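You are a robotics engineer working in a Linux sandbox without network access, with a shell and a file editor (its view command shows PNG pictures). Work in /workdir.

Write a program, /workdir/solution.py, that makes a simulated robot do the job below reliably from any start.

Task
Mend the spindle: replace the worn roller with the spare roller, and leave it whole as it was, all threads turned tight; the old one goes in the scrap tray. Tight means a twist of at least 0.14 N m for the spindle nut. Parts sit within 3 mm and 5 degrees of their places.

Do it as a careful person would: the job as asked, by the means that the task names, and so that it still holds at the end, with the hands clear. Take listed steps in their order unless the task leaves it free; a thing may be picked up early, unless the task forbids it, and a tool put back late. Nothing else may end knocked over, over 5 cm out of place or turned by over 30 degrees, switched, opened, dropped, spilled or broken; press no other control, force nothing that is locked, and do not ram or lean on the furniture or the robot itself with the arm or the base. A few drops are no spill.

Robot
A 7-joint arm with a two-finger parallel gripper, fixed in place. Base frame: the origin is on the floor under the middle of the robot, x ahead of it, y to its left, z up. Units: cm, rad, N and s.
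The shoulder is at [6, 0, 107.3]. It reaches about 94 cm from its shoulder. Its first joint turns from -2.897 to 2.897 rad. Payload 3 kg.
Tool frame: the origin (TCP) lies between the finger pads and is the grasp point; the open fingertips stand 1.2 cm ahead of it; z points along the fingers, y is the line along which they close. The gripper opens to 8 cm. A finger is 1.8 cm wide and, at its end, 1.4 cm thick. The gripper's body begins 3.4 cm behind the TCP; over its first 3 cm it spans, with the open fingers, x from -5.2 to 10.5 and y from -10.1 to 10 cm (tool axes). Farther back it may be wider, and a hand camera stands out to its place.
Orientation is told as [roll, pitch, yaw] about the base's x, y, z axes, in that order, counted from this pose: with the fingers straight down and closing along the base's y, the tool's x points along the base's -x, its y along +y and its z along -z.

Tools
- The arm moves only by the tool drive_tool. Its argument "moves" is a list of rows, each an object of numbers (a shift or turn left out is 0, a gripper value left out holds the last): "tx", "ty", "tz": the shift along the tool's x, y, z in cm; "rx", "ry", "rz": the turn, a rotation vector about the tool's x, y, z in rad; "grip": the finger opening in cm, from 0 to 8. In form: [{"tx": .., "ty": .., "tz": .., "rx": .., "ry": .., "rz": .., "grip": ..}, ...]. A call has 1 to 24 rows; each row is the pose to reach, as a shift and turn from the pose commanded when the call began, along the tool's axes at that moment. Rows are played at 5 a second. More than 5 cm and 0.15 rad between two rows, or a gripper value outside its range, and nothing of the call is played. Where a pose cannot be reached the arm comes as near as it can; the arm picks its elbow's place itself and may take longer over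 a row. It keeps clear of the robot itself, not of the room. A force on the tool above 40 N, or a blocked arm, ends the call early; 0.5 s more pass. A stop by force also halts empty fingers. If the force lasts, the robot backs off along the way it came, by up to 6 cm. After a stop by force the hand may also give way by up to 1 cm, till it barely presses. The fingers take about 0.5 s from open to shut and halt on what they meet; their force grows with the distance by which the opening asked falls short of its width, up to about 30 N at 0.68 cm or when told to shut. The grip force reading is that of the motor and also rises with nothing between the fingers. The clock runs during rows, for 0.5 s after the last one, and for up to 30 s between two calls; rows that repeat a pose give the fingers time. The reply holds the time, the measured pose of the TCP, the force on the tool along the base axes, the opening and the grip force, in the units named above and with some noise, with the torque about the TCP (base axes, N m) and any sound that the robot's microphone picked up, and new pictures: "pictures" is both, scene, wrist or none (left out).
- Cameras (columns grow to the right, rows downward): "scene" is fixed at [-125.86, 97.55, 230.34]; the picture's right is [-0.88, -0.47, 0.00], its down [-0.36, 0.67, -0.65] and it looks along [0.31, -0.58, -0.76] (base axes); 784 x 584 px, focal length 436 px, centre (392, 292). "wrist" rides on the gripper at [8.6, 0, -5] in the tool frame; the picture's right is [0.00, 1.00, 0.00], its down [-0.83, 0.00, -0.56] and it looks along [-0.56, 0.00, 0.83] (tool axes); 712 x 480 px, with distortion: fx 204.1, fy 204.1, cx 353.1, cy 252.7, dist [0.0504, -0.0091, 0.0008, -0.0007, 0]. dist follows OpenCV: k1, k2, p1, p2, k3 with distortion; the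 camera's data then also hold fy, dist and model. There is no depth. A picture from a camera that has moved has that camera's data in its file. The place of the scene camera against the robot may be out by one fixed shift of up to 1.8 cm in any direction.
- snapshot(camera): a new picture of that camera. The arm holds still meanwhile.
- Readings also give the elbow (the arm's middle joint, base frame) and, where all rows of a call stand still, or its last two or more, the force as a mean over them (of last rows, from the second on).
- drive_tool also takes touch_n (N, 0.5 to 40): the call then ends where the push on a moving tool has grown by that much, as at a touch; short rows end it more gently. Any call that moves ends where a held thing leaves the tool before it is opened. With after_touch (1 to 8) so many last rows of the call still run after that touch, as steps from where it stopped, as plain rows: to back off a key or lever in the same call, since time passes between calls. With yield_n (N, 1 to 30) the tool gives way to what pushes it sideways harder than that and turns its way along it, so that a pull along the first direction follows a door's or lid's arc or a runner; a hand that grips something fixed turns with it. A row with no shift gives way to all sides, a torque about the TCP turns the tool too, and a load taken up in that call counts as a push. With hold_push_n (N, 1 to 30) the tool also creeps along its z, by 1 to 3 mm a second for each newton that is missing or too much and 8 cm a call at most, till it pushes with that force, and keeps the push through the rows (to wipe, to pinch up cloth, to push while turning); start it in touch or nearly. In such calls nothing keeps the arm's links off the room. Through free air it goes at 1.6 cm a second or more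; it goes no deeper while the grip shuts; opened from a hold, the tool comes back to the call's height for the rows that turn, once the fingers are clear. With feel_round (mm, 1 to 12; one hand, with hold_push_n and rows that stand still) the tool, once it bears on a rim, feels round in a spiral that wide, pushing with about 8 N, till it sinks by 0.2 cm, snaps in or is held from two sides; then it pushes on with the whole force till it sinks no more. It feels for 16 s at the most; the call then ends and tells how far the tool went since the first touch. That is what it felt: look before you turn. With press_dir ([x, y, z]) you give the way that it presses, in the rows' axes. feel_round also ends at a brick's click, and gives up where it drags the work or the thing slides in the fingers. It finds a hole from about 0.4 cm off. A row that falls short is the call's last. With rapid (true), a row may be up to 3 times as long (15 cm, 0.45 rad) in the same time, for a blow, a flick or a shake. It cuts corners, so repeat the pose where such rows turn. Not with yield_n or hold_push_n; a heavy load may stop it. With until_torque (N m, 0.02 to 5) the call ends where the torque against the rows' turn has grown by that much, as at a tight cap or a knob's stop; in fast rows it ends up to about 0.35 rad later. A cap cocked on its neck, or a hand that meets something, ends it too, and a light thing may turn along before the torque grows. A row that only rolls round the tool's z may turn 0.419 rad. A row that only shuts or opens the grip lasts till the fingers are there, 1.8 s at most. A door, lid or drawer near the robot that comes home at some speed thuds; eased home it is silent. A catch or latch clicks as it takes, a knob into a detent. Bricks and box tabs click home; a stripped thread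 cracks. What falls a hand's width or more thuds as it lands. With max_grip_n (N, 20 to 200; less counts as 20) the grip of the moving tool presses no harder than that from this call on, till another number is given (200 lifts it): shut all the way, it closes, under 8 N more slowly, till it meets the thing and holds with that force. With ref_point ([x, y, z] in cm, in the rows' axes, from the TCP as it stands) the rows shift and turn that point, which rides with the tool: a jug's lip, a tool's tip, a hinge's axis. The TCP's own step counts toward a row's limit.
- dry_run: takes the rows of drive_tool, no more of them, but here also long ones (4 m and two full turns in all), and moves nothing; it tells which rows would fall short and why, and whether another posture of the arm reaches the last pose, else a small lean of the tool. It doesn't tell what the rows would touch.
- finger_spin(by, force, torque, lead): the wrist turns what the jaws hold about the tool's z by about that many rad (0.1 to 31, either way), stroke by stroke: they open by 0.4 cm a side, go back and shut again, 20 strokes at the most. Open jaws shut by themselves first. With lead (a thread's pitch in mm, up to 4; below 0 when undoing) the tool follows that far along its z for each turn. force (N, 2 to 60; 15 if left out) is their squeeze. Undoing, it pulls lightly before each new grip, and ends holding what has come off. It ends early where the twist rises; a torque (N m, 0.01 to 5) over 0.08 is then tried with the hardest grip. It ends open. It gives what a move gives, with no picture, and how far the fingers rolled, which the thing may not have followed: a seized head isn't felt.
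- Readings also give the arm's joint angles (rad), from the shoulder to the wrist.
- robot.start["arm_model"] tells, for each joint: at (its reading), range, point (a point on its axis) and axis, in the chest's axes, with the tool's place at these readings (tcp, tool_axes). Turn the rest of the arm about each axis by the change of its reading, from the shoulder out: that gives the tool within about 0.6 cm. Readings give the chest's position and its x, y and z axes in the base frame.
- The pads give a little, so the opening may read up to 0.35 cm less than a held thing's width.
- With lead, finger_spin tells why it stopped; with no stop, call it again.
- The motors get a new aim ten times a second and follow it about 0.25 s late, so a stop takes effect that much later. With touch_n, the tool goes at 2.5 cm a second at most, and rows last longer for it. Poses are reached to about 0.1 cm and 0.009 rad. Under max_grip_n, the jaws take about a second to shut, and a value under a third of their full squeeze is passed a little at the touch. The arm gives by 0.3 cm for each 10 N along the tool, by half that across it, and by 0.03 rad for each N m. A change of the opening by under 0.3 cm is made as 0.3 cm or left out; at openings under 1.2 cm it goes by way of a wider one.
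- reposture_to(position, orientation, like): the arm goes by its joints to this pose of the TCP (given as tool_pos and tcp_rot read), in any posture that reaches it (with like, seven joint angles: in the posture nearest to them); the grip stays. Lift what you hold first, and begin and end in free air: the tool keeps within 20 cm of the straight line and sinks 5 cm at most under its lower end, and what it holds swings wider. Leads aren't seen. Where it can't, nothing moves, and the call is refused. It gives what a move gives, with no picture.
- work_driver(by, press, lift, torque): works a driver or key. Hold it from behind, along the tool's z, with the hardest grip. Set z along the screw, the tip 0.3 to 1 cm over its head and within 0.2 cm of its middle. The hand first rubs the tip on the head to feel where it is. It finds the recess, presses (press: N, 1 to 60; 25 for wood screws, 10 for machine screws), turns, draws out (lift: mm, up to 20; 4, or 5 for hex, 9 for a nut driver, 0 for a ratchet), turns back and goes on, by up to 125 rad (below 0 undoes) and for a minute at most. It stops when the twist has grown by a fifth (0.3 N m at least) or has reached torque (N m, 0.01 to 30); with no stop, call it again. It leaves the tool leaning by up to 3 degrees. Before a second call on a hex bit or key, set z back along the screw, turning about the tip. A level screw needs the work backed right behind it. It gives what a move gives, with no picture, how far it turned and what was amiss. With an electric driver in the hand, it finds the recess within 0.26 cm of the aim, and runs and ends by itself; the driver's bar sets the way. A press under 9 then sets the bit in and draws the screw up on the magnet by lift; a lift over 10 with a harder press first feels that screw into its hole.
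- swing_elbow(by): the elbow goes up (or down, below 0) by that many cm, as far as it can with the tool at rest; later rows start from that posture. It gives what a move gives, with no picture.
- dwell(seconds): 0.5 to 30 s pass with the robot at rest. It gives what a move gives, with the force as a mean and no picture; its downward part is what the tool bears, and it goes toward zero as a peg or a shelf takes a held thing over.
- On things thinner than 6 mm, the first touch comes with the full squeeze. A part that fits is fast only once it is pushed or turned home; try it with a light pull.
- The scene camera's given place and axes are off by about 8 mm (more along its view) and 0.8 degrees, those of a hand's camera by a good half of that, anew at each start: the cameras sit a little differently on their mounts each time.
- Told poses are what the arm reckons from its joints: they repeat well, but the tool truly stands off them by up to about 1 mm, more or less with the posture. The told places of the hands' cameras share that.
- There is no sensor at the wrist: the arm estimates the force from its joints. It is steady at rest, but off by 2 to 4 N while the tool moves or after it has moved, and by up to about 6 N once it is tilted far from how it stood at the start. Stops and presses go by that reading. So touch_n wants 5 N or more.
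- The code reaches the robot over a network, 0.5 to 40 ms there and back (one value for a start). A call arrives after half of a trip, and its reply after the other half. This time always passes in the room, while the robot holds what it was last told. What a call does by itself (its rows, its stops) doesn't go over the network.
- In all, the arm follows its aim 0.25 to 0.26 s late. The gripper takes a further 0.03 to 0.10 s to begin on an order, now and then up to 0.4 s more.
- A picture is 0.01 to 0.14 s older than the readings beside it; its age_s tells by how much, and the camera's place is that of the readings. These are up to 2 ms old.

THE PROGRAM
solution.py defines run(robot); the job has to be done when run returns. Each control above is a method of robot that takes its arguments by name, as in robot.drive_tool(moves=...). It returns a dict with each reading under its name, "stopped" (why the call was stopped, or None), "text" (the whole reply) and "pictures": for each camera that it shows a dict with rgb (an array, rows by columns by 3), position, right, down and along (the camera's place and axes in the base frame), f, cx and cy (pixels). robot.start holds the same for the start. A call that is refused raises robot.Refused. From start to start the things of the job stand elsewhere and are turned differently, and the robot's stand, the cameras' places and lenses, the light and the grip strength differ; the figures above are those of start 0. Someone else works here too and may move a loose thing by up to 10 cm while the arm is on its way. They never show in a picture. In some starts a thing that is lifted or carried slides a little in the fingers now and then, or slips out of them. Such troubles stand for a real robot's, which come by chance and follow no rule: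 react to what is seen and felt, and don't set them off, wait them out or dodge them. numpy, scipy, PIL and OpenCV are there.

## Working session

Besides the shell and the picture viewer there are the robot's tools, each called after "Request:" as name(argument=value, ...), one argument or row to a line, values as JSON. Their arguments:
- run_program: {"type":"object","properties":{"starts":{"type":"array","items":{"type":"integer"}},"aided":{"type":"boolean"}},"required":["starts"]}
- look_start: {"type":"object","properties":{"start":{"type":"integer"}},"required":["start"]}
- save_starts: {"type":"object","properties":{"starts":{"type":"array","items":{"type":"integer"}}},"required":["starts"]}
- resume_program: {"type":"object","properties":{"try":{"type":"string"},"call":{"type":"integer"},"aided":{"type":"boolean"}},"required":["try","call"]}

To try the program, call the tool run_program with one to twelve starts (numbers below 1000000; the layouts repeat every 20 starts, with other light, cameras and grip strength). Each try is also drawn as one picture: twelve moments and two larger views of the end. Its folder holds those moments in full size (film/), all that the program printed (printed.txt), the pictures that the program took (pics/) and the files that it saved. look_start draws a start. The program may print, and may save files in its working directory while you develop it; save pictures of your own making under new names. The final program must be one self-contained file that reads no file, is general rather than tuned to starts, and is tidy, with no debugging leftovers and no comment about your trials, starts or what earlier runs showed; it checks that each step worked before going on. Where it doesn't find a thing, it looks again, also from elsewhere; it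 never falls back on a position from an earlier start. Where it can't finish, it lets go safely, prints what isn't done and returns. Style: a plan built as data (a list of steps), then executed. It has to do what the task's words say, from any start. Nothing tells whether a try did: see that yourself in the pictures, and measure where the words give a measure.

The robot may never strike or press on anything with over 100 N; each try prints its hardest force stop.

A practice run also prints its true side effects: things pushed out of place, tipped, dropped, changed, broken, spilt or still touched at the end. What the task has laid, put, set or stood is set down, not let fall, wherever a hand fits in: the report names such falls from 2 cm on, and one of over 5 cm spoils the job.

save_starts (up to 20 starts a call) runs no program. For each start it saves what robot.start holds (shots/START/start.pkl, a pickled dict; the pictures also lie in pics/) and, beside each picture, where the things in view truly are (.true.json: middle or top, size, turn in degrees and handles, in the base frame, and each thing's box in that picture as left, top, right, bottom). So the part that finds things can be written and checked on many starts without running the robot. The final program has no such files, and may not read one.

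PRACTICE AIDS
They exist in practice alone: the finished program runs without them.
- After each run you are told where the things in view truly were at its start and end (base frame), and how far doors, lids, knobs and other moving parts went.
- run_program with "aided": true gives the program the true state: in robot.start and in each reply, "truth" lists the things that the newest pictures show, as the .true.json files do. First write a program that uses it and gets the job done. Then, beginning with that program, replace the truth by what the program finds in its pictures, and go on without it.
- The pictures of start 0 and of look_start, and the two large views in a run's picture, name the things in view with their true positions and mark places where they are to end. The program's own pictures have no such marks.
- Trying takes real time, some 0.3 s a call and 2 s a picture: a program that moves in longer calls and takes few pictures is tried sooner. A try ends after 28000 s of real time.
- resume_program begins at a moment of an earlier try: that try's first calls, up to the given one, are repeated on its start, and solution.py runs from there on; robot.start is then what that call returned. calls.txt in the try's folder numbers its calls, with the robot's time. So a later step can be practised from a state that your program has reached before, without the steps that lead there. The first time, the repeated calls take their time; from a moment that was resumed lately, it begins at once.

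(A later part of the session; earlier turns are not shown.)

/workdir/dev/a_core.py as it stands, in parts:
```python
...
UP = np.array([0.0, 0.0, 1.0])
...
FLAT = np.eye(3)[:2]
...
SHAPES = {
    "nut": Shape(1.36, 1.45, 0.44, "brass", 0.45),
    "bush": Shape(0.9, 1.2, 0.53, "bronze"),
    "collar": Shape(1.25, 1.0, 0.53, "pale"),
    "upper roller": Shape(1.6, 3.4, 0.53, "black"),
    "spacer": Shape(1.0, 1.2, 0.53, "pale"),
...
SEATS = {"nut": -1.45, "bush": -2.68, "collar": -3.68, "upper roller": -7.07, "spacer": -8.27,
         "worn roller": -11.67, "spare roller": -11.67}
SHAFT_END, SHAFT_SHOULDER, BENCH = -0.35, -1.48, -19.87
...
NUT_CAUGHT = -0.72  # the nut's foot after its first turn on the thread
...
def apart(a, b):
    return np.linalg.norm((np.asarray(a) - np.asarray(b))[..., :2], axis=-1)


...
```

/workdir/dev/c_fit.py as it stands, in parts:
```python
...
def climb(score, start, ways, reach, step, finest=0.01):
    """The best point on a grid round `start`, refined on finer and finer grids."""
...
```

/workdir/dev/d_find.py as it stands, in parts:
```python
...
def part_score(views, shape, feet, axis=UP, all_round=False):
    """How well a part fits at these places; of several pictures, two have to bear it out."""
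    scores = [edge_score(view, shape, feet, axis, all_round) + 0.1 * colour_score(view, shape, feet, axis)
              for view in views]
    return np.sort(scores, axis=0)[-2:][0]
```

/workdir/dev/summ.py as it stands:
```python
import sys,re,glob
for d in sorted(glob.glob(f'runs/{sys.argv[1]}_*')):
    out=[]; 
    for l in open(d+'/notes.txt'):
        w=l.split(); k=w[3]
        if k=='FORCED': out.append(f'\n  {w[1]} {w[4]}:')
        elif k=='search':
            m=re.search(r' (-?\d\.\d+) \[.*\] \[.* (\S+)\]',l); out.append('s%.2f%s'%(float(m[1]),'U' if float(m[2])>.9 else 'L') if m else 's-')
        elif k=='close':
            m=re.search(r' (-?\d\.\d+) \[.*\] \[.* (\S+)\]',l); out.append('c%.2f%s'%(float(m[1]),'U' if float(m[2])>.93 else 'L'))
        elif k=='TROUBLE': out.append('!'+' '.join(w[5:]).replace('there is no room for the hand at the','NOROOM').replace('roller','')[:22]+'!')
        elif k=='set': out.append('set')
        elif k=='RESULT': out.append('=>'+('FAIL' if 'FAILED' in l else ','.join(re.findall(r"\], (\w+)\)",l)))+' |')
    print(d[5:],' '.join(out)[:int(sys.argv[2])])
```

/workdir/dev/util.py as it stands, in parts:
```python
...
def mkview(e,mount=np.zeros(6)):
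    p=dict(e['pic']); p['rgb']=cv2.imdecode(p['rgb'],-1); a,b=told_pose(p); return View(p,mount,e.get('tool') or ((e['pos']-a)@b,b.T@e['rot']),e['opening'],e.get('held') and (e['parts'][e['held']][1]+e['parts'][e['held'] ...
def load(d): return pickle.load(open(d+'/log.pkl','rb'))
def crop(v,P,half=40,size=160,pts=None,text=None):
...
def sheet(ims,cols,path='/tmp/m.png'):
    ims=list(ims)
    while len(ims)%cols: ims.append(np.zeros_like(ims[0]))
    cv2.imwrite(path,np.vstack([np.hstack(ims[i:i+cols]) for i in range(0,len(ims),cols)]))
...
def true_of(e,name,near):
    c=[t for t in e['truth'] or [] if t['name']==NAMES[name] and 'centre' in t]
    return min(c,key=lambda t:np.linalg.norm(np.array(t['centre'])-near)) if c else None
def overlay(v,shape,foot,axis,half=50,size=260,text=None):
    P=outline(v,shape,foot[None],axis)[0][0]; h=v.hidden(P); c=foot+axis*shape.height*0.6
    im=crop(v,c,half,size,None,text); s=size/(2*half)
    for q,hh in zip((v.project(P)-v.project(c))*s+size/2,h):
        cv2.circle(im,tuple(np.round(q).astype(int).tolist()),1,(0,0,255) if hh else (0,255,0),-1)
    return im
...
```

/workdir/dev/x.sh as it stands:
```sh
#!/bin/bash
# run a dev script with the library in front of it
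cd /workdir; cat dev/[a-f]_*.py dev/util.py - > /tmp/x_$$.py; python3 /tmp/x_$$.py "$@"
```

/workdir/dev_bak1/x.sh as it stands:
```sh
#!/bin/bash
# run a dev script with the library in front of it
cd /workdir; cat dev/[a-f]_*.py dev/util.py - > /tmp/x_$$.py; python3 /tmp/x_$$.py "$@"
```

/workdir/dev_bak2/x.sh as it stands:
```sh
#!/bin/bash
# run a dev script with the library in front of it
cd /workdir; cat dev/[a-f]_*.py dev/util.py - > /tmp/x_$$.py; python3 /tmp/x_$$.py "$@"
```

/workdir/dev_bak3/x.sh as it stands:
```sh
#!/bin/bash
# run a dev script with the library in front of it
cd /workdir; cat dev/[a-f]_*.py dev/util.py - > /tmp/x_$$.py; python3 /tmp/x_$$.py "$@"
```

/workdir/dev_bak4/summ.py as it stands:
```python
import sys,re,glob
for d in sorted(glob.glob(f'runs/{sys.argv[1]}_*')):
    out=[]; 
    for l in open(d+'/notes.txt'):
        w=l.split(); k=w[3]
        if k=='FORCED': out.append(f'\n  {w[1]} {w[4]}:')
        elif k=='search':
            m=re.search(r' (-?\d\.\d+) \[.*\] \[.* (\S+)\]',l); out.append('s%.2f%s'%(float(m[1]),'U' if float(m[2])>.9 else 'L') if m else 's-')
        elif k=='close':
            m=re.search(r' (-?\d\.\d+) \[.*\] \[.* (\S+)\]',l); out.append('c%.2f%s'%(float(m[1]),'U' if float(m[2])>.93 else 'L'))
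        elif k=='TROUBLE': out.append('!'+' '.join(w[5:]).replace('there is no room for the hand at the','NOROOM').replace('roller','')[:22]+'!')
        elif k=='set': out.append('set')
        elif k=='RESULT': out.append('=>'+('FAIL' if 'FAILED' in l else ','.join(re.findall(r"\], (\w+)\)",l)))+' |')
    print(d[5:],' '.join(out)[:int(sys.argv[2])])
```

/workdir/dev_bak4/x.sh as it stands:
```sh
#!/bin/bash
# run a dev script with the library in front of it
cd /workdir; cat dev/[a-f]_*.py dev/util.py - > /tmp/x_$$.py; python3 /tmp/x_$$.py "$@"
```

Request:
run_program(
  starts=[207,209,212,213,214,216,218,201],
  aided=true,
)

```text
start 207: the program ran to its end; ended at 725 s after 237 calls; force stops 0; side effects: none; picture: runs/022_start207/film.png
truly, at the start (base frame, cm): rubber roller middle [53.2, -60.3, 79.3], turned -135.0 degrees; spare roller middle [45.8, -55.4, 75.7], turned -160.0 degrees; rubber roller middle [53.2, -60.3, 88.5], turned -135.0 degrees; steel collar middle [53.2, -60.3, 90.7], turned -135.0 degrees; bronze bush middle [53.2, -60.3, 91.8], turned -135.0 degrees; spindle nut middle [53.2, -60.3, 93.1], turned -135.0 degrees; worn roller middle [53.2, -60.3, 83.9], turned -135.0 degrees; scrap tray top [63.8, -49.7, 74.4], turned -135.0 degrees
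truly, at the end (base frame, cm): rubber roller middle [53.2, -60.3, 79.3], turned -135.0 degrees; nylon spacer middle [53.2, -60.3, 81.6], turned -135.0 degrees; spare roller middle [45.8, -55.4, 75.7], turned -160.0 degrees; nylon spacer middle [48.3, -50.2, 74.6], turned 123.0 degrees; rubber roller middle [36.2, -68.5, 75.7], turned 93.0 degrees; steel collar middle [56.2, -43.4, 75.2], turned 32.0 degrees; bronze bush middle [36.7, -58.9, 74.6], turned 90.0 degrees; spindle nut middle [42.7, -64.7, 74.7], turned 38.0 degrees; worn roller middle [63.7, -49.4, 76.1], turned -112.0 degrees; scrap tray top [63.8, -49.7, 74.4], turned -135.0 degrees; scrap tray middle [63.8, -49.7, 75.5], turned -135.0 degrees
truly, parts that move: brown mailer left inner wall turns from 90 (shut) to 0 (open) degrees: 0 at the start, 0 to 0 on the way, 0 at the end; brown mailer left outer wall turns from 90 (shut) to 0 (open) degrees: -0 at the start, -0 to -0 on the way, -0 at the end; brown mailer left wall top turns from 90 (shut) to 0 (open) degrees: 0 at the start, 0 to 0 on the way, 0 at the end; brown mailer left back ear turns from 90 (shut) to 0 (open) degrees: 0 at the start, 0 to 0 on the way, 0 at the end; brown mailer left front ear turns from 90 (shut) to 0 (open) degrees: -0 at the start, -0 to -0 on the way, -0 at the end
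The spindle is mended.

start 209: the program ran to its end; ended at 792 s after 273 calls; force stops 0; side effects: sp worn was dropped, not set down; picture: runs/022_start209/film.png
truly, at the start (base frame, cm): rubber roller middle [20.0, 70.2, 79.3], turned 0.0 degrees; nylon spacer middle [20.0, 70.2, 81.6], turned 0.0 degrees; spare roller middle [10.7, 70.9, 75.7], turned -131.0 degrees; nylon spacer middle [20.0, 70.2, 86.2], turned 0.0 degrees; rubber roller middle [20.0, 70.2, 88.5], turned 0.0 degrees; steel collar middle [20.0, 70.2, 90.7], turned 0.0 degrees; bronze bush middle [20.0, 70.2, 91.8], turned 0.0 degrees; spindle nut middle [20.0, 70.2, 93.1], turned 0.0 degrees; worn roller middle [20.0, 70.2, 83.9], turned 0.0 degrees; scrap tray top [21.8, 59.9, 74.4], turned -88.0 degrees
truly, at the end (base frame, cm): rubber roller middle [20.0, 70.2, 79.3], turned 0.0 degrees; nylon spacer middle [20.0, 70.2, 81.6], turned 0.0 degrees; spare roller middle [10.7, 70.9, 75.7], turned -131.0 degrees; nylon spacer middle [1.9, 73.3, 74.6], turned -47.0 degrees; rubber roller middle [32.5, 55.8, 75.7], turned -143.0 degrees; steel collar middle [5.4, 65.5, 74.5], turned -23.0 degrees; bronze bush middle [9.7, 61.3, 74.6], turned 41.0 degrees; spindle nut middle [33.5, 65.7, 74.7], turned -8.0 degrees; worn roller middle [24.7, 61.3, 76.1], turned -143.0 degrees; scrap tray top [22.5, 60.2, 74.4], turned -89.0 degrees; scrap tray middle [22.5, 60.2, 75.5], turned -89.0 degrees
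truly, parts that move: brown mailer left inner wall turns from 90 (shut) to 0 (open) degrees: 0 at the start, 0 to 0 on the way, 0 at the end; brown mailer left outer wall turns from 90 (shut) to 0 (open) degrees: -0 at the start, -0 to -0 on the way, -0 at the end; brown mailer left front ear turns from 90 (shut) to 0 (open) degrees: -0 at the start, -0 to -0 on the way, -0 at the end; brown mailer left back ear turns from 90 (shut) to 0 (open) degrees: 0 at the start, 0 to 0 on the way, 0 at the end; brown mailer left lid wing turns from 90 (shut) to 0 (open) degrees: 0 at the start, 0 to 0 on the way, 0 at the end; brown mailer left wall top turns from 90 (shut) to 0 (open) degrees: 0 at the start, 0 to 0 on the way, 0 at the end
The spindle is mended.

start 212: the program ran to its end; ended at 899 s after 350 calls; force stops 0; side effects: sp worn was dropped, not set down; picture: runs/022_start212/film.png
truly, at the start (base frame, cm): rubber roller middle [70.2, 0.0, 79.3], turned -90.0 degrees; spare roller middle [60.7, -14.9, 75.7], turned -131.0 degrees; nylon spacer middle [70.2, 0.0, 86.2], turned -90.0 degrees; rubber roller middle [70.2, 0.0, 88.5], turned -90.0 degrees; steel collar middle [70.2, 0.0, 90.7], turned -90.0 degrees; bronze bush middle [70.2, 0.0, 91.8], turned -90.0 degrees; spindle nut middle [70.2, 0.0, 93.1], turned -90.0 degrees; worn roller middle [70.2, 0.0, 83.9], turned -90.0 degrees; scrap tray top [75.8, -10.0, 74.4], turned 33.0 degrees
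truly, at the end (base frame, cm): rubber roller middle [70.2, 0.0, 79.3], turned -90.0 degrees; nylon spacer middle [70.2, 0.0, 81.6], turned -90.0 degrees; spare roller middle [60.7, -14.9, 75.7], turned -131.0 degrees; nylon spacer middle [58.4, 10.7, 74.6], turned 99.0 degrees; rubber roller middle [56.7, -0.3, 75.7], turned 172.0 degrees; steel collar middle [63.7, 5.8, 74.5], turned -81.0 degrees; bronze bush middle [67.4, 15.2, 74.6], turned -71.0 degrees; spindle nut middle [75.6, 7.7, 74.7], turned -78.0 degrees; worn roller middle [75.7, -10.4, 76.1], turned 162.0 degrees; scrap tray top [75.6, -9.8, 74.4], turned 33.0 degrees; scrap tray middle [75.6, -9.8, 75.5], turned 33.0 degrees; leaflet middle [104.0, -19.3, 87.3], turned -81.0 degrees
truly, parts that move: brown mailer left inner wall turns from 90 (shut) to 0 (open) degrees: 0 at the start, 0 to 0 on the way, 0 at the end; brown mailer left wall top turns from 90 (shut) to 0 (open) degrees: 0 at the start, 0 to 0 on the way, 0 at the end; brown mailer left outer wall turns from 90 (shut) to 0 (open) degrees: -0 at the start, -0 to -0 on the way, -0 at the end
The spindle is mended.

start 213: the program ran to its end; ended at 623 s after 234 calls; force stops 0; side effects: none; picture: runs/022_start213/film.png
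truly, at the start (base frame, cm): rubber roller middle [60.2, 50.0, 79.3], turned -90.0 degrees; spare roller middle [50.4, 36.0, 75.7], turned 131.0 degrees; nylon spacer middle [60.2, 50.0, 86.2], turned -90.0 degrees; rubber roller middle [60.2, 50.0, 88.5], turned -90.0 degrees; steel collar middle [60.2, 50.0, 90.7], turned -90.0 degrees; bronze bush middle [60.2, 50.0, 91.8], turned -90.0 degrees; spindle nut middle [60.2, 50.0, 93.1], turned -90.0 degrees; worn roller middle [60.2, 50.0, 83.9], turned -90.0 degrees; scrap tray top [60.2, 65.0, 74.4], turned -90.0 degrees; jotter middle [49.7, 15.5, 74.8], turned -87.0 degrees; diary middle [61.5, 15.5, 74.8], turned -92.0 degrees; brown mailer left inner wall middle [56.7, 5.7, 74.1], turned to 0.0 degrees (shut 90.0, open 0.0); brown mailer left wall top middle [56.7, 2.2, 74.1], turned to 0.0 degrees (shut 90.0, open 0.0)
truly, at the end (base frame, cm): rubber roller middle [60.2, 50.0, 79.3], turned -90.0 degrees; nylon spacer middle [60.2, 50.0, 81.6], turned -90.0 degrees; spare roller middle [50.4, 36.0, 75.7], turned 131.0 degrees; nylon spacer middle [41.1, 38.7, 74.6], turned 94.0 degrees; rubber roller middle [44.3, 58.2, 75.7], turned -123.0 degrees; steel collar middle [63.2, 38.0, 74.5], turned -102.0 degrees; bronze bush middle [49.6, 47.1, 74.6], turned -84.0 degrees; spindle nut middle [57.0, 41.4, 74.7], turned -111.0 degrees; worn roller middle [60.0, 64.9, 76.1], turned -60.0 degrees; scrap tray top [60.2, 65.0, 74.4], turned -90.0 degrees; scrap tray middle [60.2, 65.0, 75.5], turned -90.0 degrees
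truly, parts that move: brown mailer left inner wall turns from 90 (shut) to 0 (open) degrees: 0 at the start, 0 to 0 on the way, 0 at the end; brown mailer left wall top turns from 90 (shut) to 0 (open) degrees: 0 at the start, 0 to 0 on the way, 0 at the end; brown mailer left outer wall turns from 90 (shut) to 0 (open) degrees: -0 at the start, -0 to -0 on the way, -0 at the end; brown mailer left back ear turns from 90 (shut) to 0 (open) degrees: 0 at the start, 0 to 0 on the way, 0 at the end
The spindle is mended.

start 214: the program ran to its end; ended at 1013 s after 393 calls; force stops 0; side effects: sp spacer1 on the floor; picture: runs/022_start214/film.png
truly, at the start (base frame, cm): rubber roller middle [53.2, 46.1, 79.3], turned -45.0 degrees; spare roller middle [37.4, 41.0, 75.7], turned -55.0 degrees; rubber roller middle [53.2, 46.1, 88.5], turned -45.0 degrees; steel collar middle [53.2, 46.1, 90.7], turned -45.0 degrees; bronze bush middle [53.2, 46.1, 91.8], turned -45.0 degrees; spindle nut middle [53.2, 46.1, 93.1], turned -45.0 degrees; worn roller middle [53.2, 46.1, 83.9], turned -45.0 degrees; scrap tray top [42.6, 56.7, 74.4], turned -45.0 degrees
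truly, at the end (base frame, cm): rubber roller middle [53.2, 46.1, 79.3], turned -45.0 degrees; nylon spacer middle [53.2, 46.1, 81.6], turned -45.0 degrees; spare roller middle [37.4, 41.0, 75.7], turned -55.0 degrees; rubber roller middle [58.2, 26.4, 75.7], turned 34.0 degrees; steel collar middle [48.7, 42.4, 74.5], turned 159.0 degrees; bronze bush middle [51.6, 34.1, 74.6], turned 5.0 degrees; spindle nut middle [59.0, 35.7, 74.7], turned -31.0 degrees; worn roller middle [42.4, 56.7, 76.1], turned -20.0 degrees; scrap tray top [42.6, 56.6, 74.4], turned -45.0 degrees; scrap tray middle [42.6, 56.6, 75.5], turned -45.0 degrees; leaflet middle [71.5, 57.9, 87.3], turned -47.0 degrees
truly, parts that move: brown mailer left inner wall turns from 90 (shut) to 0 (open) degrees: 0 at the start, 0 to 0 on the way, 0 at the end; brown mailer left wall top turns from 90 (shut) to 0 (open) degrees: 0 at the start, 0 to 0 on the way, 0 at the end; brown mailer left outer wall turns from 90 (shut) to 0 (open) degrees: -0 at the start, -0 to -0 on the way, -0 at the end; brown mailer left front ear turns from 90 (shut) to 0 (open) degrees: -0 at the start, -0 to -0 on the way, -0 at the end; brown mailer left back ear turns from 90 (shut) to 0 (open) degrees: 0 at the start, 0 to 0 on the way, 0 at the end; brown mailer left lid wing turns from 90 (shut) to 0 (open) degrees: 0 at the start, 0 to 0 on the way, 0 at the end
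The spindle is mended.

start 216: the program ran to its end; ended at 661 s after 239 calls; force stops 0; side effects: none; picture: runs/022_start216/film.png
truly, at the start (base frame, cm): rubber roller middle [53.2, 60.2, 79.3], turned -45.0 degrees; spare roller middle [55.9, 42.3, 75.7], turned -66.0 degrees; nylon spacer middle [53.2, 60.2, 86.2], turned -45.0 degrees; rubber roller middle [53.2, 60.2, 88.5], turned -45.0 degrees; steel collar middle [53.2, 60.2, 90.7], turned -45.0 degrees; bronze bush middle [53.2, 60.2, 91.8], turned -45.0 degrees; spindle nut middle [53.2, 60.2, 93.1], turned -45.0 degrees; worn roller middle [53.2, 60.2, 83.9], turned -45.0 degrees; scrap tray top [42.6, 70.9, 74.4], turned -45.0 degrees
truly, at the end (base frame, cm): rubber roller middle [53.2, 60.2, 79.3], turned -45.0 degrees; nylon spacer middle [53.2, 60.2, 81.6], turned -45.0 degrees; spare roller middle [55.9, 42.3, 75.7], turned -66.0 degrees; nylon spacer middle [42.8, 44.0, 74.6], turned 46.0 degrees; rubber roller middle [32.4, 59.2, 75.7], turned -152.0 degrees; steel collar middle [62.2, 49.8, 74.5], turned -33.0 degrees; bronze bush middle [42.8, 52.8, 74.6], turned 153.0 degrees; spindle nut middle [54.2, 51.4, 74.7], turned 115.0 degrees; worn roller middle [42.0, 70.9, 76.1], turned -23.0 degrees; scrap tray top [42.6, 70.9, 74.4], turned -45.0 degrees; scrap tray middle [42.6, 70.9, 75.5], turned -45.0 degrees
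truly, parts that move: brown mailer left inner wall turns from 90 (shut) to 0 (open) degrees: 0 at the start, 0 to 0 on the way, 0 at the end; brown mailer left wall top turns from 90 (shut) to 0 (open) degrees: 0 at the start, 0 to 0 on the way, 0 at the end; brown mailer left outer wall turns from 90 (shut) to 0 (open) degrees: -0 at the start, -0 to -0 on the way, -0 at the end
The spindle is mended.

start 218: the program ran to its end; ended at 733 s after 294 calls; force stops 0; side effects: none; picture: runs/022_start218/film.png
truly, at the start (base frame, cm): rubber roller middle [25.0, 65.2, 79.3], turned 0.0 degrees; nylon spacer middle [25.0, 65.2, 81.6], turned 0.0 degrees; spare roller middle [34.7, 66.5, 75.7], turned 11.0 degrees; nylon spacer middle [25.0, 65.2, 86.2], turned 0.0 degrees; rubber roller middle [25.0, 65.2, 88.5], turned 0.0 degrees; worn roller middle [25.0, 65.2, 83.9], turned 0.0 degrees; scrap tray top [29.3, 53.3, 74.4], turned 79.0 degrees
truly, at the end (base frame, cm): rubber roller middle [25.0, 65.2, 79.3], turned 0.0 degrees; nylon spacer middle [25.0, 65.2, 81.6], turned 0.0 degrees; spare roller middle [34.7, 66.5, 75.7], turned 11.0 degrees; nylon spacer middle [13.0, 78.7, 74.6], turned 0.0 degrees; rubber roller middle [14.2, 52.8, 75.7], turned -146.0 degrees; steel collar middle [6.5, 64.2, 74.5], turned -27.0 degrees; bronze bush middle [15.0, 71.9, 74.6], turned 26.0 degrees; spindle nut middle [14.7, 62.3, 74.7], turned -103.0 degrees; worn roller middle [28.9, 53.3, 76.1], turned 3.0 degrees; scrap tray top [29.3, 53.3, 74.4], turned 79.0 degrees; scrap tray middle [29.3, 53.3, 75.5], turned 79.0 degrees
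truly, parts that move: brown mailer left inner wall turns from 90 (shut) to 0 (open) degrees: 0 at the start, 0 to 0 on the way, 0 at the end; brown mailer left wall top turns from 90 (shut) to 0 (open) degrees: 0 at the start, 0 to 0 on the way, 0 at the end
The spindle is mended.

start 201: the program ran to its end; ended at 740 s after 279 calls; force stops 0; side effects: none; picture: runs/022_start201/film.png
truly, at the start (base frame, cm): rubber roller middle [14.3, 56.7, 79.3], turned -45.0 degrees; spare roller middle [33.4, 38.1, 75.7], turned 23.0 degrees; rubber roller middle [14.3, 56.7, 88.5], turned -45.0 degrees; steel collar middle [14.3, 56.7, 90.7], turned -45.0 degrees; spindle nut middle [14.3, 56.7, 93.1], turned -45.0 degrees; worn roller middle [14.3, 56.7, 83.9], turned -45.0 degrees; scrap tray top [3.7, 67.3, 74.4], turned -45.0 degrees
truly, at the end (base frame, cm): rubber roller middle [14.3, 56.7, 79.3], turned -45.0 degrees; nylon spacer middle [14.3, 56.7, 81.6], turned -45.0 degrees; spare roller middle [33.4, 38.1, 75.7], turned 23.0 degrees; nylon spacer middle [23.3, 44.5, 74.6], turned 114.0 degrees; rubber roller middle [5.3, 47.3, 75.7], turned -104.0 degrees; steel collar middle [-1.7, 52.8, 74.5], turned -148.0 degrees; bronze bush middle [29.2, 52.5, 74.6], turned -46.0 degrees; spindle nut middle [24.8, 52.3, 74.7], turned -83.0 degrees; worn roller middle [3.3, 67.3, 76.1], turned 103.0 degrees; scrap tray top [3.6, 67.5, 74.4], turned -45.0 degrees; scrap tray middle [3.6, 67.5, 75.5], turned -45.0 degrees
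truly, parts that move: brown mailer left inner wall turns from 90 (shut) to 0 (open) degrees: 0 at the start, 0 to 0 on the way, 0 at the end; brown mailer left lid wing turns from 90 (shut) to 0 (open) degrees: 0 at the start, 0 to 0 on the way, 0 at the end; brown mailer left wall top turns from 90 (shut) to 0 (open) degrees: 0 at the start, 0 to 0 on the way, 0 at the end; brown mailer left outer wall turns from 90 (shut) to 0 (open) degrees: -0 at the start, -0 to -0 on the way, -0 at the end; brown mailer left back ear turns from 90 (shut) to 0 (open) degrees: 0 at the start, 0 to 0 on the way, 0 at the end
The spindle is mended.
```

```bash
cd /workdir; cp sol_021.py solution.py; python3 dev/summ.py 022 1300; grep -n "EVENT" runs/022_start2{09,12,14}/notes.txt | grep -v finger_spin | cut -c1-220
```

```text
022_start201 set c0.66U c0.66U set c0.66U c0.67U set c0.66U =>0 | 
  p25 bush: s0.62U =>0 | 
  p30 collar: s0.58U =>180 | 
  p35 upper: s0.66U =>180 | 
  p40 spacer: s0.52L c0.44L set c0.81U =>180 | 
  p51 worn: s0.65U c0.79U set c0.73U =>180,0 |
022_start207 set c0.66U c0.67U s0.68U c0.66U set c0.66U =>0 | 
  p27 bush: s0.66U =>180 | 
  p32 collar: s0.25U s0.23U s0.23U =>90 | 
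  p39 upper: s0.71U =>180 | 
  p44 spacer: s0.67U =>180 | set c0.74U =>0,0 |
022_start209 set c0.60U c0.61U set c0.61U c0.61U set c0.60U =>0 | 
  p25 bush: s0.34L c0.51L set c0.65U =>180 | 
  p34 collar: s0.62U =>0 | 
  p39 upper: s0.64U =>180 | 
  p44 spacer: s0.49L c0.44L set c0.78U =>180 | 
  p55 worn: s0.60U ! NOROOM worn ! =>180,0 |
022_start212 
  p14 nut: s0.35L c0.35L 
  p20 nut: s0.39L c0.40L set c0.63U c0.64U 
  p30 nut: s0.68U =>0 | 
  p35 bush: s0.59U =>0 | 
  p40 collar: s0.77U =>0 | 
  p45 upper: s0.63U =>180 | 
  p50 spacer: s0.39L c0.32L set c0.81U =>0 | 
  p61 worn: s0.63U c0.59U set c0.43U c0.53U set c0.62U =>180,0 |
022_start213 
  p14 nut: s0.69U c-0.03L s0.66U =>0 | 
  p26 bush: s0.44L c0.47L set c0.63U =>0 | set c0.71U =>0 | 
  p38 upper: s0.66U =>180 | 
  p43 spacer: s0.65U =>0 | set c0.68U =>0,0 |
022_start214 set c0.63U c0.63U set c0.63U c0.63U =>FAIL | s0.71U set c0.74U =>0 | 
  p29 collar: s0.70U =>0 | 
  p34 upper: s0.57L c0.56L set c0.65L c0.55L set c0.64U =>180 | 
  p47 spacer: s0.20L s0.21L s0.20L s0.25L !NOROOM spacer! s0.23L s0.21L s0.21L s0.20L c0.44L !NOROOM spacer! s0.22L s0.21L s0.24L c0.39L !NOROOM spacer! s0.23L s0.20L s0.23L s0.23L !NOROOM spacer! =>FAIL | 
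  p78 worn: s0.57L c0.50L set c0.57U c0.55U set c0.70U =>0,0 |
022_start216 
  p14 nut: s0.74U c0.59U 
  p21 nut: s0.71U c0.57U =>FAIL | s0.68U 
  p31 bush: s0.62U =>180 | set c0.60U =>0 | 
  p39 upper: s0.67U =>180 | 
  p44 spacer: s0.67U =>0 | set c0.70U =>0,0 |
022_start218 
  p15 nut: s0.67U c0.65U 
  p21 nut: s0.68U c0.59U set c0.57U =>180 | 
  p30 bush: s0.65U =>0 | 
  p35 collar: s0.66U =>180 | 
  p40 upper: s0.73U =>180 | set c0.77U =>0 | 
  p50 worn: s0.57L c0.59L set c0.50U c0.50U set c0.69U =>0,0 |
runs/022_start209/notes.txt:92:c263 p55 t770 EVENT drive_tool None [21.98 59.87 94.87] ['heard: thud']
runs/022_start212/notes.txt:78:c230 p50 t655 EVENT drive_tool None [58.16 10.66 83.70] ['heard: thud']
runs/022_start212/notes.txt:96:c284 p61 t772 EVENT drive_tool None [75.76 -10.03 94.80] ['heard: thud']
runs/022_start214/notes.txt:35:c116 p21 t351 EVENT drive_tool stopped in row 8: the held thing left the tool; the commanded pose is now the measured one [59.25 35.63 84.20] []
runs/022_start214/notes.txt:58:c178 p34 t480 EVENT drive_tool None [68.17 34.16 85.64] ['heard: thud']
runs/022_start214/notes.txt:84:c246 p47 t633 EVENT drive_tool None [48.44 28.17 78.81] ['heard: thud']
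```

```bash
cd /workdir; grep -B6 -A6 "FAILED" runs/022_start216/notes.txt | cut -c1-200; grep -B4 -A3 "nut FAILED" runs/022_start214/notes.txt | cut -c1-200; sed -n '/FORCED worn/,$p' runs/022_start209/notes.txt | cut -c1-200
```

```text
c112 p24 t364 choose nut 6.575 [49.96 52.47 75.48] -2.450 0.000 [(0.0, 2.72, np.True_)]
c114 p25 t380 choose nut 6.575 [49.96 52.47 75.48] -2.450 0.000 [(0.0, 2.72, np.True_)]
c117 p26 t390 close nut 0.570 [0.00 -0.12 0.00] [0.00 0.00 1.00]
c117 p26 t390 choose nut 3.123 [49.96 52.35 75.48] -2.449 0.000 [(0.0, 2.72, np.True_)]
c121 p26 t395 closed nut 2.700 36.700 [0.30 -0.60 0.30] [0.89 0.87 -0.02 1.61 0.02 0.67 -0.70]
c122 p26 t396 EVENT drive_tool stopped in row 5: the held thing left the tool; the commanded pose is now the measured one [49.95 52.30 80.58] []
c122 p26 t396 RESULT nut FAILED the part slipped out of the fingers
c122 p26 t396 choose nut 3.818 [44.14 51.32 75.51] -1.074 0.000 []
c123 p26 t400 SLIP nut [49.94 52.29 96.78]
c131 p29 t409 search nut 0.682 [54.11 51.47 74.03] [0.00 0.00 1.00]
c138 p30 t430 closed bush 1.790 36.800 [-0.30 -0.30 -0.20] [0.80 0.87 0.17 1.13 -0.14 1.15 -2.04]
c139 p30 t432 choose bush 3.675 [45.67 51.32 75.48] -0.855 0.000 []
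c141 p31 t434 choose bush 3.869 [45.67 51.32 75.48] -0.655 0.000 []
c108 p21 t342 close nut 0.628 [0.06 0.01 0.00] [0.00 0.00 1.00]
c108 p21 t342 choose nut -2 [59.25 35.61 75.47] -0.865 0.000 [(0.0, 2.72, np.True_)]
c115 p21 t349 closed nut 2.660 33.200 [0.20 -0.70 0.00] [0.59 0.77 0.00 1.81 -0.01 0.56 -2.26]
c116 p21 t351 EVENT drive_tool stopped in row 8: the held thing left the tool; the commanded pose is now the measured one [59.25 35.63 84.20] []
c116 p21 t351 RESULT nut FAILED the part slipped out of the fingers
c116 p21 t351 choose nut 3.595 [57.63 35.61 75.47] -0.879 0.000 []
c117 p21 t354 SLIP nut [59.29 35.62 96.72]
c125 p24 t360 search nut 0.708 [59.13 35.72 74.02] [0.00 0.00 1.00]
c262 p55 t769 FORCED worn roller 17 -1.108
c262 p55 t769 SLIP worn roller [21.98 59.88 94.87]
c263 p55 t770 EVENT drive_tool None [21.98 59.87 94.87] ['heard: thud']
c270 p58 t777 search worn roller 0.597 [24.70 61.36 74.45] [0.00 0.00 1.00]
c270 p58 t777 TROUBLE worn roller there is no room for the hand at the worn roller
c270 p58 t777 RESULT worn roller tray [24.70 61.36 76.15] [('worn roller', [24.7, 61.3, 76.1], 180), ('scrap tray', [22.5, 60.2, 75.5], 0)]
c272 p59 t790 tray check 0.750 -2.790
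```

```bash
cd /workdir; grep "nut" runs/022_start218/notes.txt | cut -c1-170; dev/x.sh <<'EOF'
ims=[]
for d in ['022_start218','022_start216','022_start212']:
    L=load('runs/'+d)['log']
    for i,e in enumerate(L):
        if e['tag']=='confirm' and e['parts']['nut'][0]=='bench':
            m=e['parts']['nut'][1]
            if apart(m,e['pos'])>3: continue
            t=true_of(e,'nut',m); v=mkview(e,e['mount'])
            ims.append(crop(v,m+0.7*UP,45,220,None,f"{d[-3:]} p{i} tilt {t and t.get('tilt')}"))
sheet(ims,5)
EOF
```

```text
c41 p14 t70 closed nut 2.670 33.200 [-0.80 0.50 -0.50] [1.15 0.54 0.17 1.66 -0.11 0.95 -2.03]
c52 p14 t149 closed nut 2.670 33.300 [0.30 0.50 -1.00] [0.79 0.62 0.60 1.65 -0.39 1.00 -1.86]
c64 p14 t237 closed nut 2.670 33.300 [1.10 -2.90 -0.60] [0.71 0.65 0.70 1.64 -0.48 1.03 -1.82]
c73 p14 t276 closed nut 2.670 32.600 [-0.60 0.20 0.10] [0.52 0.79 0.99 1.62 -0.72 1.14 -3.44]
c75 p14 t279 choose nut 3.427 [14.51 69.74 75.52] -1.212 0.000 []
c77 p15 t283 choose nut 3.427 [14.51 69.74 75.52] -1.212 0.000 []
c79 p15 t293 FORCED nut 3 1.019
c79 p15 t293 SLIP nut [14.53 69.75 78.60]
c89 p18 t303 search nut 0.672 [17.18 70.10 74.07] [0.00 0.00 1.00]
c89 p18 t303 choose nut 5.880 [17.18 70.10 75.52] -1.350 0.000 [(0.0, 2.72, np.True_)]
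c91 p19 t317 choose nut 5.880 [17.18 70.10 75.52] -1.350 0.000 [(0.0, 2.72, np.True_)]
c94 p20 t326 close nut 0.650 [0.04 -0.04 0.00] [0.00 0.00 1.00]
c94 p20 t326 choose nut 3.754 [17.22 70.06 75.52] -1.349 0.000 [(0.0, 2.72, np.True_)]
c101 p20 t334 closed nut 2.670 33.500 [-0.50 -0.10 0.60] [1.30 0.95 0.13 1.47 -0.16 0.73 -1.71]
c102 p20 t338 choose nut 3.427 [14.55 69.74 75.49] -1.212 0.000 []
c104 p21 t339 choose nut 3.427 [14.55 69.74 75.49] -1.212 0.000 []
c106 p21 t349 FORCED nut 3 1.114
c106 p21 t349 SLIP nut [14.56 69.73 78.51]
c116 p24 t359 search nut 0.677 [20.61 71.82 74.07] [0.00 0.00 1.00]
c116 p24 t359 choose nut 11.293 [20.40 71.87 75.80] -1.653 0.785 [(0.7853981633974483, 2.72, False)]
c118 p25 t375 choose nut 11.293 [20.40 71.87 75.80] -1.653 0.785 [(0.7853981633974483, 2.72, False)]
c121 p26 t384 close nut 0.591 [0.04 0.00 0.00] [0.00 0.00 1.00]
c121 p26 t384 choose nut 8.837 [20.44 71.87 75.80] -1.652 0.785 [(0.7853981633974483, 2.72, False)]
c128 p26 t392 closed nut 2.670 33.800 [-0.70 -1.40 5.60] [1.59 1.22 -0.10 1.00 -0.70 1.25 -0.97]
c129 p26 t396 choose nut 3.356 [14.29 62.18 75.81] -1.201 0.785 []
c131 p27 t398 choose nut 3.356 [14.29 62.18 75.81] -1.201 0.785 []
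c133 p27 t411 set down nut [0.09 0.11 0.02] [-0.10 -0.10 0.50]
c136 p28 t413 close nut 0.569 [0.09 0.03 0.00] [0.00 0.00 1.00]
c136 p28 t413 RESULT nut bench [14.70 62.38 74.79] [('spindle nut', [14.7, 62.3, 74.7], 180)]
```

View /tmp/m.png

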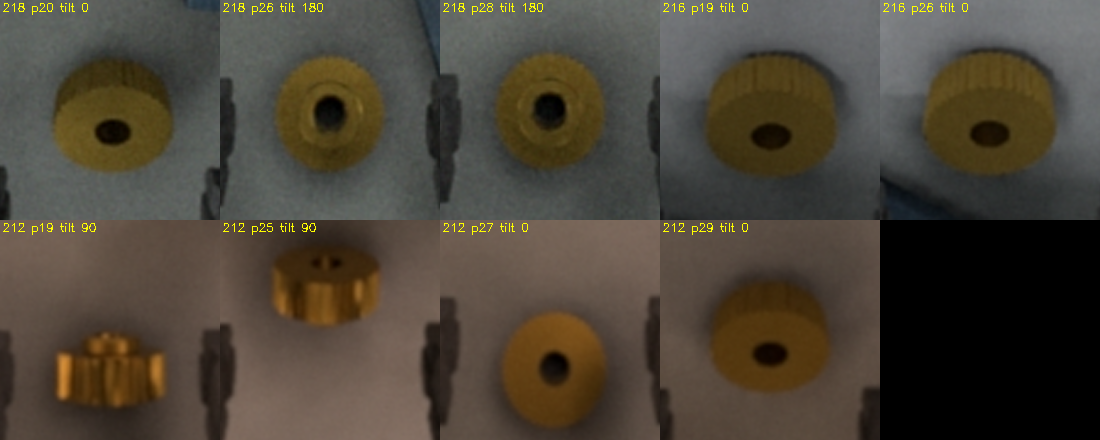

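```bash
cd /workdir; grep -h "calibrated" runs/02[012]_*/notes.txt | awk '{print $8"/"$9}' | sort | uniq -c; grep -h " spare " runs/02[012]_*/notes.txt | grep tray | awk '{print $5}' | sort -n | tr '\n' ' '; echo; grep -h "on spindle" runs/021_*/notes.txt | awk '{print $6,$7,$8,$9,$10}' | sort | awk '{printf "%s; ",$0}'; echo; grep -h " close " runs/021_*/notes.txt | sed 's/ roller//' | awk '{print $5,$6}' | sort | awk '{a[$1]=a[$1]" "$2} END{for(k in a) print k,a[k]}'; grep -h "felt" runs/021_*/notes.txt | awk '{print $5-$8}' | tr '\n' ' '; grep -c peck runs/021_*/notes.txt
```

```text
      2 11/13
      2 12/13
     24 13/13
      1 4/5
     27 5/5
0.464 0.471 0.482 0.504 0.519 0.532 0.532 0.533 0.533 0.539 0.541 0.548 0.549 0.552 0.555 0.559 0.566 0.570 0.574 0.579 0.582 0.586 0.594 0.596 0.598 0.600 0.605 0.605 
bush [0.32 0.02 0.21] ; bush [0.37 0.11 0.12] ; bush [0.37 0.14 0.11] ; bush [0.40 0.02 -0.02] ; bush [0.41 -0.04 -0.03] ; bush [0.45 -0.02 0.04] ; bush [0.45 0.02 0.09] ; bush [0.46 0.03 0.02] ; bush [0.48 0.01 0.02] ; bush [0.48 0.08 0.00] ; collar [0.31 0.16 0.19] ; collar [0.35 0.19 0.19] ; collar [0.37 0.17 0.19] ; collar [0.38 0.12 0.19] ; collar [0.38 0.20 0.17] ; collar [0.39 0.19 0.20] ; collar [0.40 0.12 0.14] ; collar [0.42 0.13 0.16] ; collar [0.42 0.18 0.19] ; collar [0.45 0.19 0.21] ; spacer [0.42 0.07 0.24] ; spacer [0.42 0.11 0.20] ; spacer [0.43 0.09 0.13] ; spacer [0.49 0.14 0.18] ; spacer [0.49 0.14 0.21] ; spacer [0.49 0.16 0.31] ; spacer [0.49 0.18 0.26] ; spacer [0.50 0.12 0.24] ; spacer [0.52 0.16 0.21] ; spacer [0.53 0.12 0.20] ; spare roller [0.41 -0.04 -0.04]; spare roller [0.42 -0.08 0.00]; spare roller [0.43 -0.01 -0.02]; spare roller [0.43 -0.03 -0.03]; spare roller [0.43 -0.06 -0.02]; spare roller [0.46 -0.02 0.07]; spare roller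 [0.47 -0.10 -0.03]; spare roller [0.49 -0.08 0.02]; spare roller [0.50 -0.08 -0.03]; spare roller [0.54 -0.08 -0.00]; upper roller [0.42 -0.05 -0.00]; upper roller [0.45 -0.05 -0.04]; upper roller [0.45 -0.07 -0.02]; upper roller [0.45 -0.08 -0.01]; upper roller [0.46 -0.03 -0.04]; upper roller [0.47 -0.07 0.04]; upper roller [0.47 -0.08 -0.03]; upper roller [0.48 -0.05 -0.04]; upper roller [0.51 -0.09 -0.03]; upper roller [0.55 -0.06 -0.01]; 
spacer  0.657 0.672 0.679 0.695 0.699 0.701 0.720 0.724 0.732 0.733 0.740 0.744 0.750 0.753 0.757 0.761 0.763 0.767 0.784 0.796
nut  -0.068 0.595 0.606 0.611 0.614 0.615 0.621 0.623 0.626 0.632 0.632 0.633 0.634 0.638 0.640 0.642 0.651 0.658 0.659 0.667 0.677
bush  -0.037 0.561 0.582 0.587 0.596 0.602 0.611 0.612 0.626 0.626 0.636 0.642 0.644 0.644 0.644 0.645 0.649 0.656 0.662 0.699 0.705
upper  0.668 0.678 0.694 0.699 0.709 0.717 0.721 0.722 0.723 0.723 0.730 0.732 0.735 0.735 0.737 0.739 0.739 0.747 0.751 0.756 0.765
worn  0.693 0.695 0.705 0.708 0.718 0.721 0.722 0.741 0.748 0.749
spare  -0.069 0.677 0.699 0.707 0.754 0.775 0.782 0.788 0.789 0.789 0.815
collar  0.498 0.511 0.515 0.522 0.528 0.528 0.530 0.538 0.580 0.580 0.590 0.600 0.617 0.624 0.627 0.627 0.628 0.647 0.677 0.683
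-0.01 0.01 0.01 0.03 -0.06 -0.04 0.05 0.07 -0.01 -0.02 -0.06 -0.06 -0.01 0.02 -0.08 -0.07 -0.03 -0.05 0.07 0.03 runs/021_start101/notes.txt:7
runs/021_start102/notes.txt:7
runs/021_start103/notes.txt:10
runs/021_start104/notes.txt:7
runs/021_start105/notes.txt:7
runs/021_start106/notes.txt:10
runs/021_start107/notes.txt:7
runs/021_start108/notes.txt:10
runs/021_start109/notes.txt:7
runs/021_start110/notes.txt:7
```

```bash
cd /workdir; dev/x.sh <<'EOF'
order=['spare roller','spacer','upper roller','collar','bush','nut']
res={}; ims=[]
for d in sorted(glob.glob('runs/021_*')+glob.glob('runs/018_*')):
    L=load(d)['log']; k=0
    for e in L:
        if e['tag']!='seen_on_spindle': continue
        on=[n for n in order if e['parts'][n][0]=='spindle' and e['parts']['worn roller'][0]=='tray']
        if not on: continue
        n=on[-1]; nx=order[order.index(n)+1] if n!='nut' else None
        v=mkview(e,e['mount']); top=e['top']
        def sc(name,h,reach,ar=False): return climb(lambda f: part_score([v],SHAPES[name],f,all_round=ar),top+h*UP,FLAT,reach,0.05)[1]
        res.setdefault((n,'there'),[]).append(sc(n,SEATS[n],0.15))
        if nx:
            res.setdefault((nx,'absent'),[]).append(sc(nx,SEATS[nx],0.15))
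            res.setdefault((nx,'absent shoulder'),[]).append(sc(nx,SHAFT_SHOULDER,0.15))
            res.setdefault((nx,'absent end'),[]).append(sc(nx,NUT_CAUGHT,0.8))
        if n in('collar','bush') and res[(n,'there')][-1]<0.39: ims.append(overlay(v,SHAPES[n],top+SEATS[n]*UP,UP,60,260,f"{d[5:]} {n} {res[(n,'there')][-1]:.2f}"))
for k in sorted(res): print(k,len(res[k]),np.round([min(res[k]),np.mean(res[k]),max(res[k])],2))
sheet(ims[:10],5)
EOF
```

```text
('bush', 'absent') 20 [-0.09 -0.04  0.03]
('bush', 'absent end') 20 [-0.04  0.04  0.21]
('bush', 'absent shoulder') 20 [-0.1  -0.04  0.03]
('bush', 'there') 20 [0.32 0.42 0.49]
('collar', 'absent') 20 [0.14 0.2  0.27]
('collar', 'absent end') 20 [0.15 0.19 0.22]
('collar', 'absent shoulder') 20 [0.08 0.15 0.21]
('collar', 'there') 20 [0.31 0.39 0.45]
('nut', 'absent') 20 [-0.08  0.    0.15]
('nut', 'absent end') 20 [-0.02  0.05  0.17]
('nut', 'absent shoulder') 20 [-0.07  0.01  0.15]
('spacer', 'absent') 20 [0.15 0.19 0.22]
('spacer', 'absent end') 20 [0.15 0.21 0.3 ]
('spacer', 'absent shoulder') 20 [0.08 0.13 0.18]
('spacer', 'there') 20 [0.39 0.48 0.53]
('spare roller', 'there') 20 [0.38 0.45 0.54]
('upper roller', 'absent') 20 [-0.08 -0.01  0.13]
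('upper roller', 'absent end') 20 [-0.07 -0.02  0.08]
('upper roller', 'absent shoulder') 20 [-0.12 -0.06 -0.01]
('upper roller', 'there') 20 [0.4  0.47 0.57]
```

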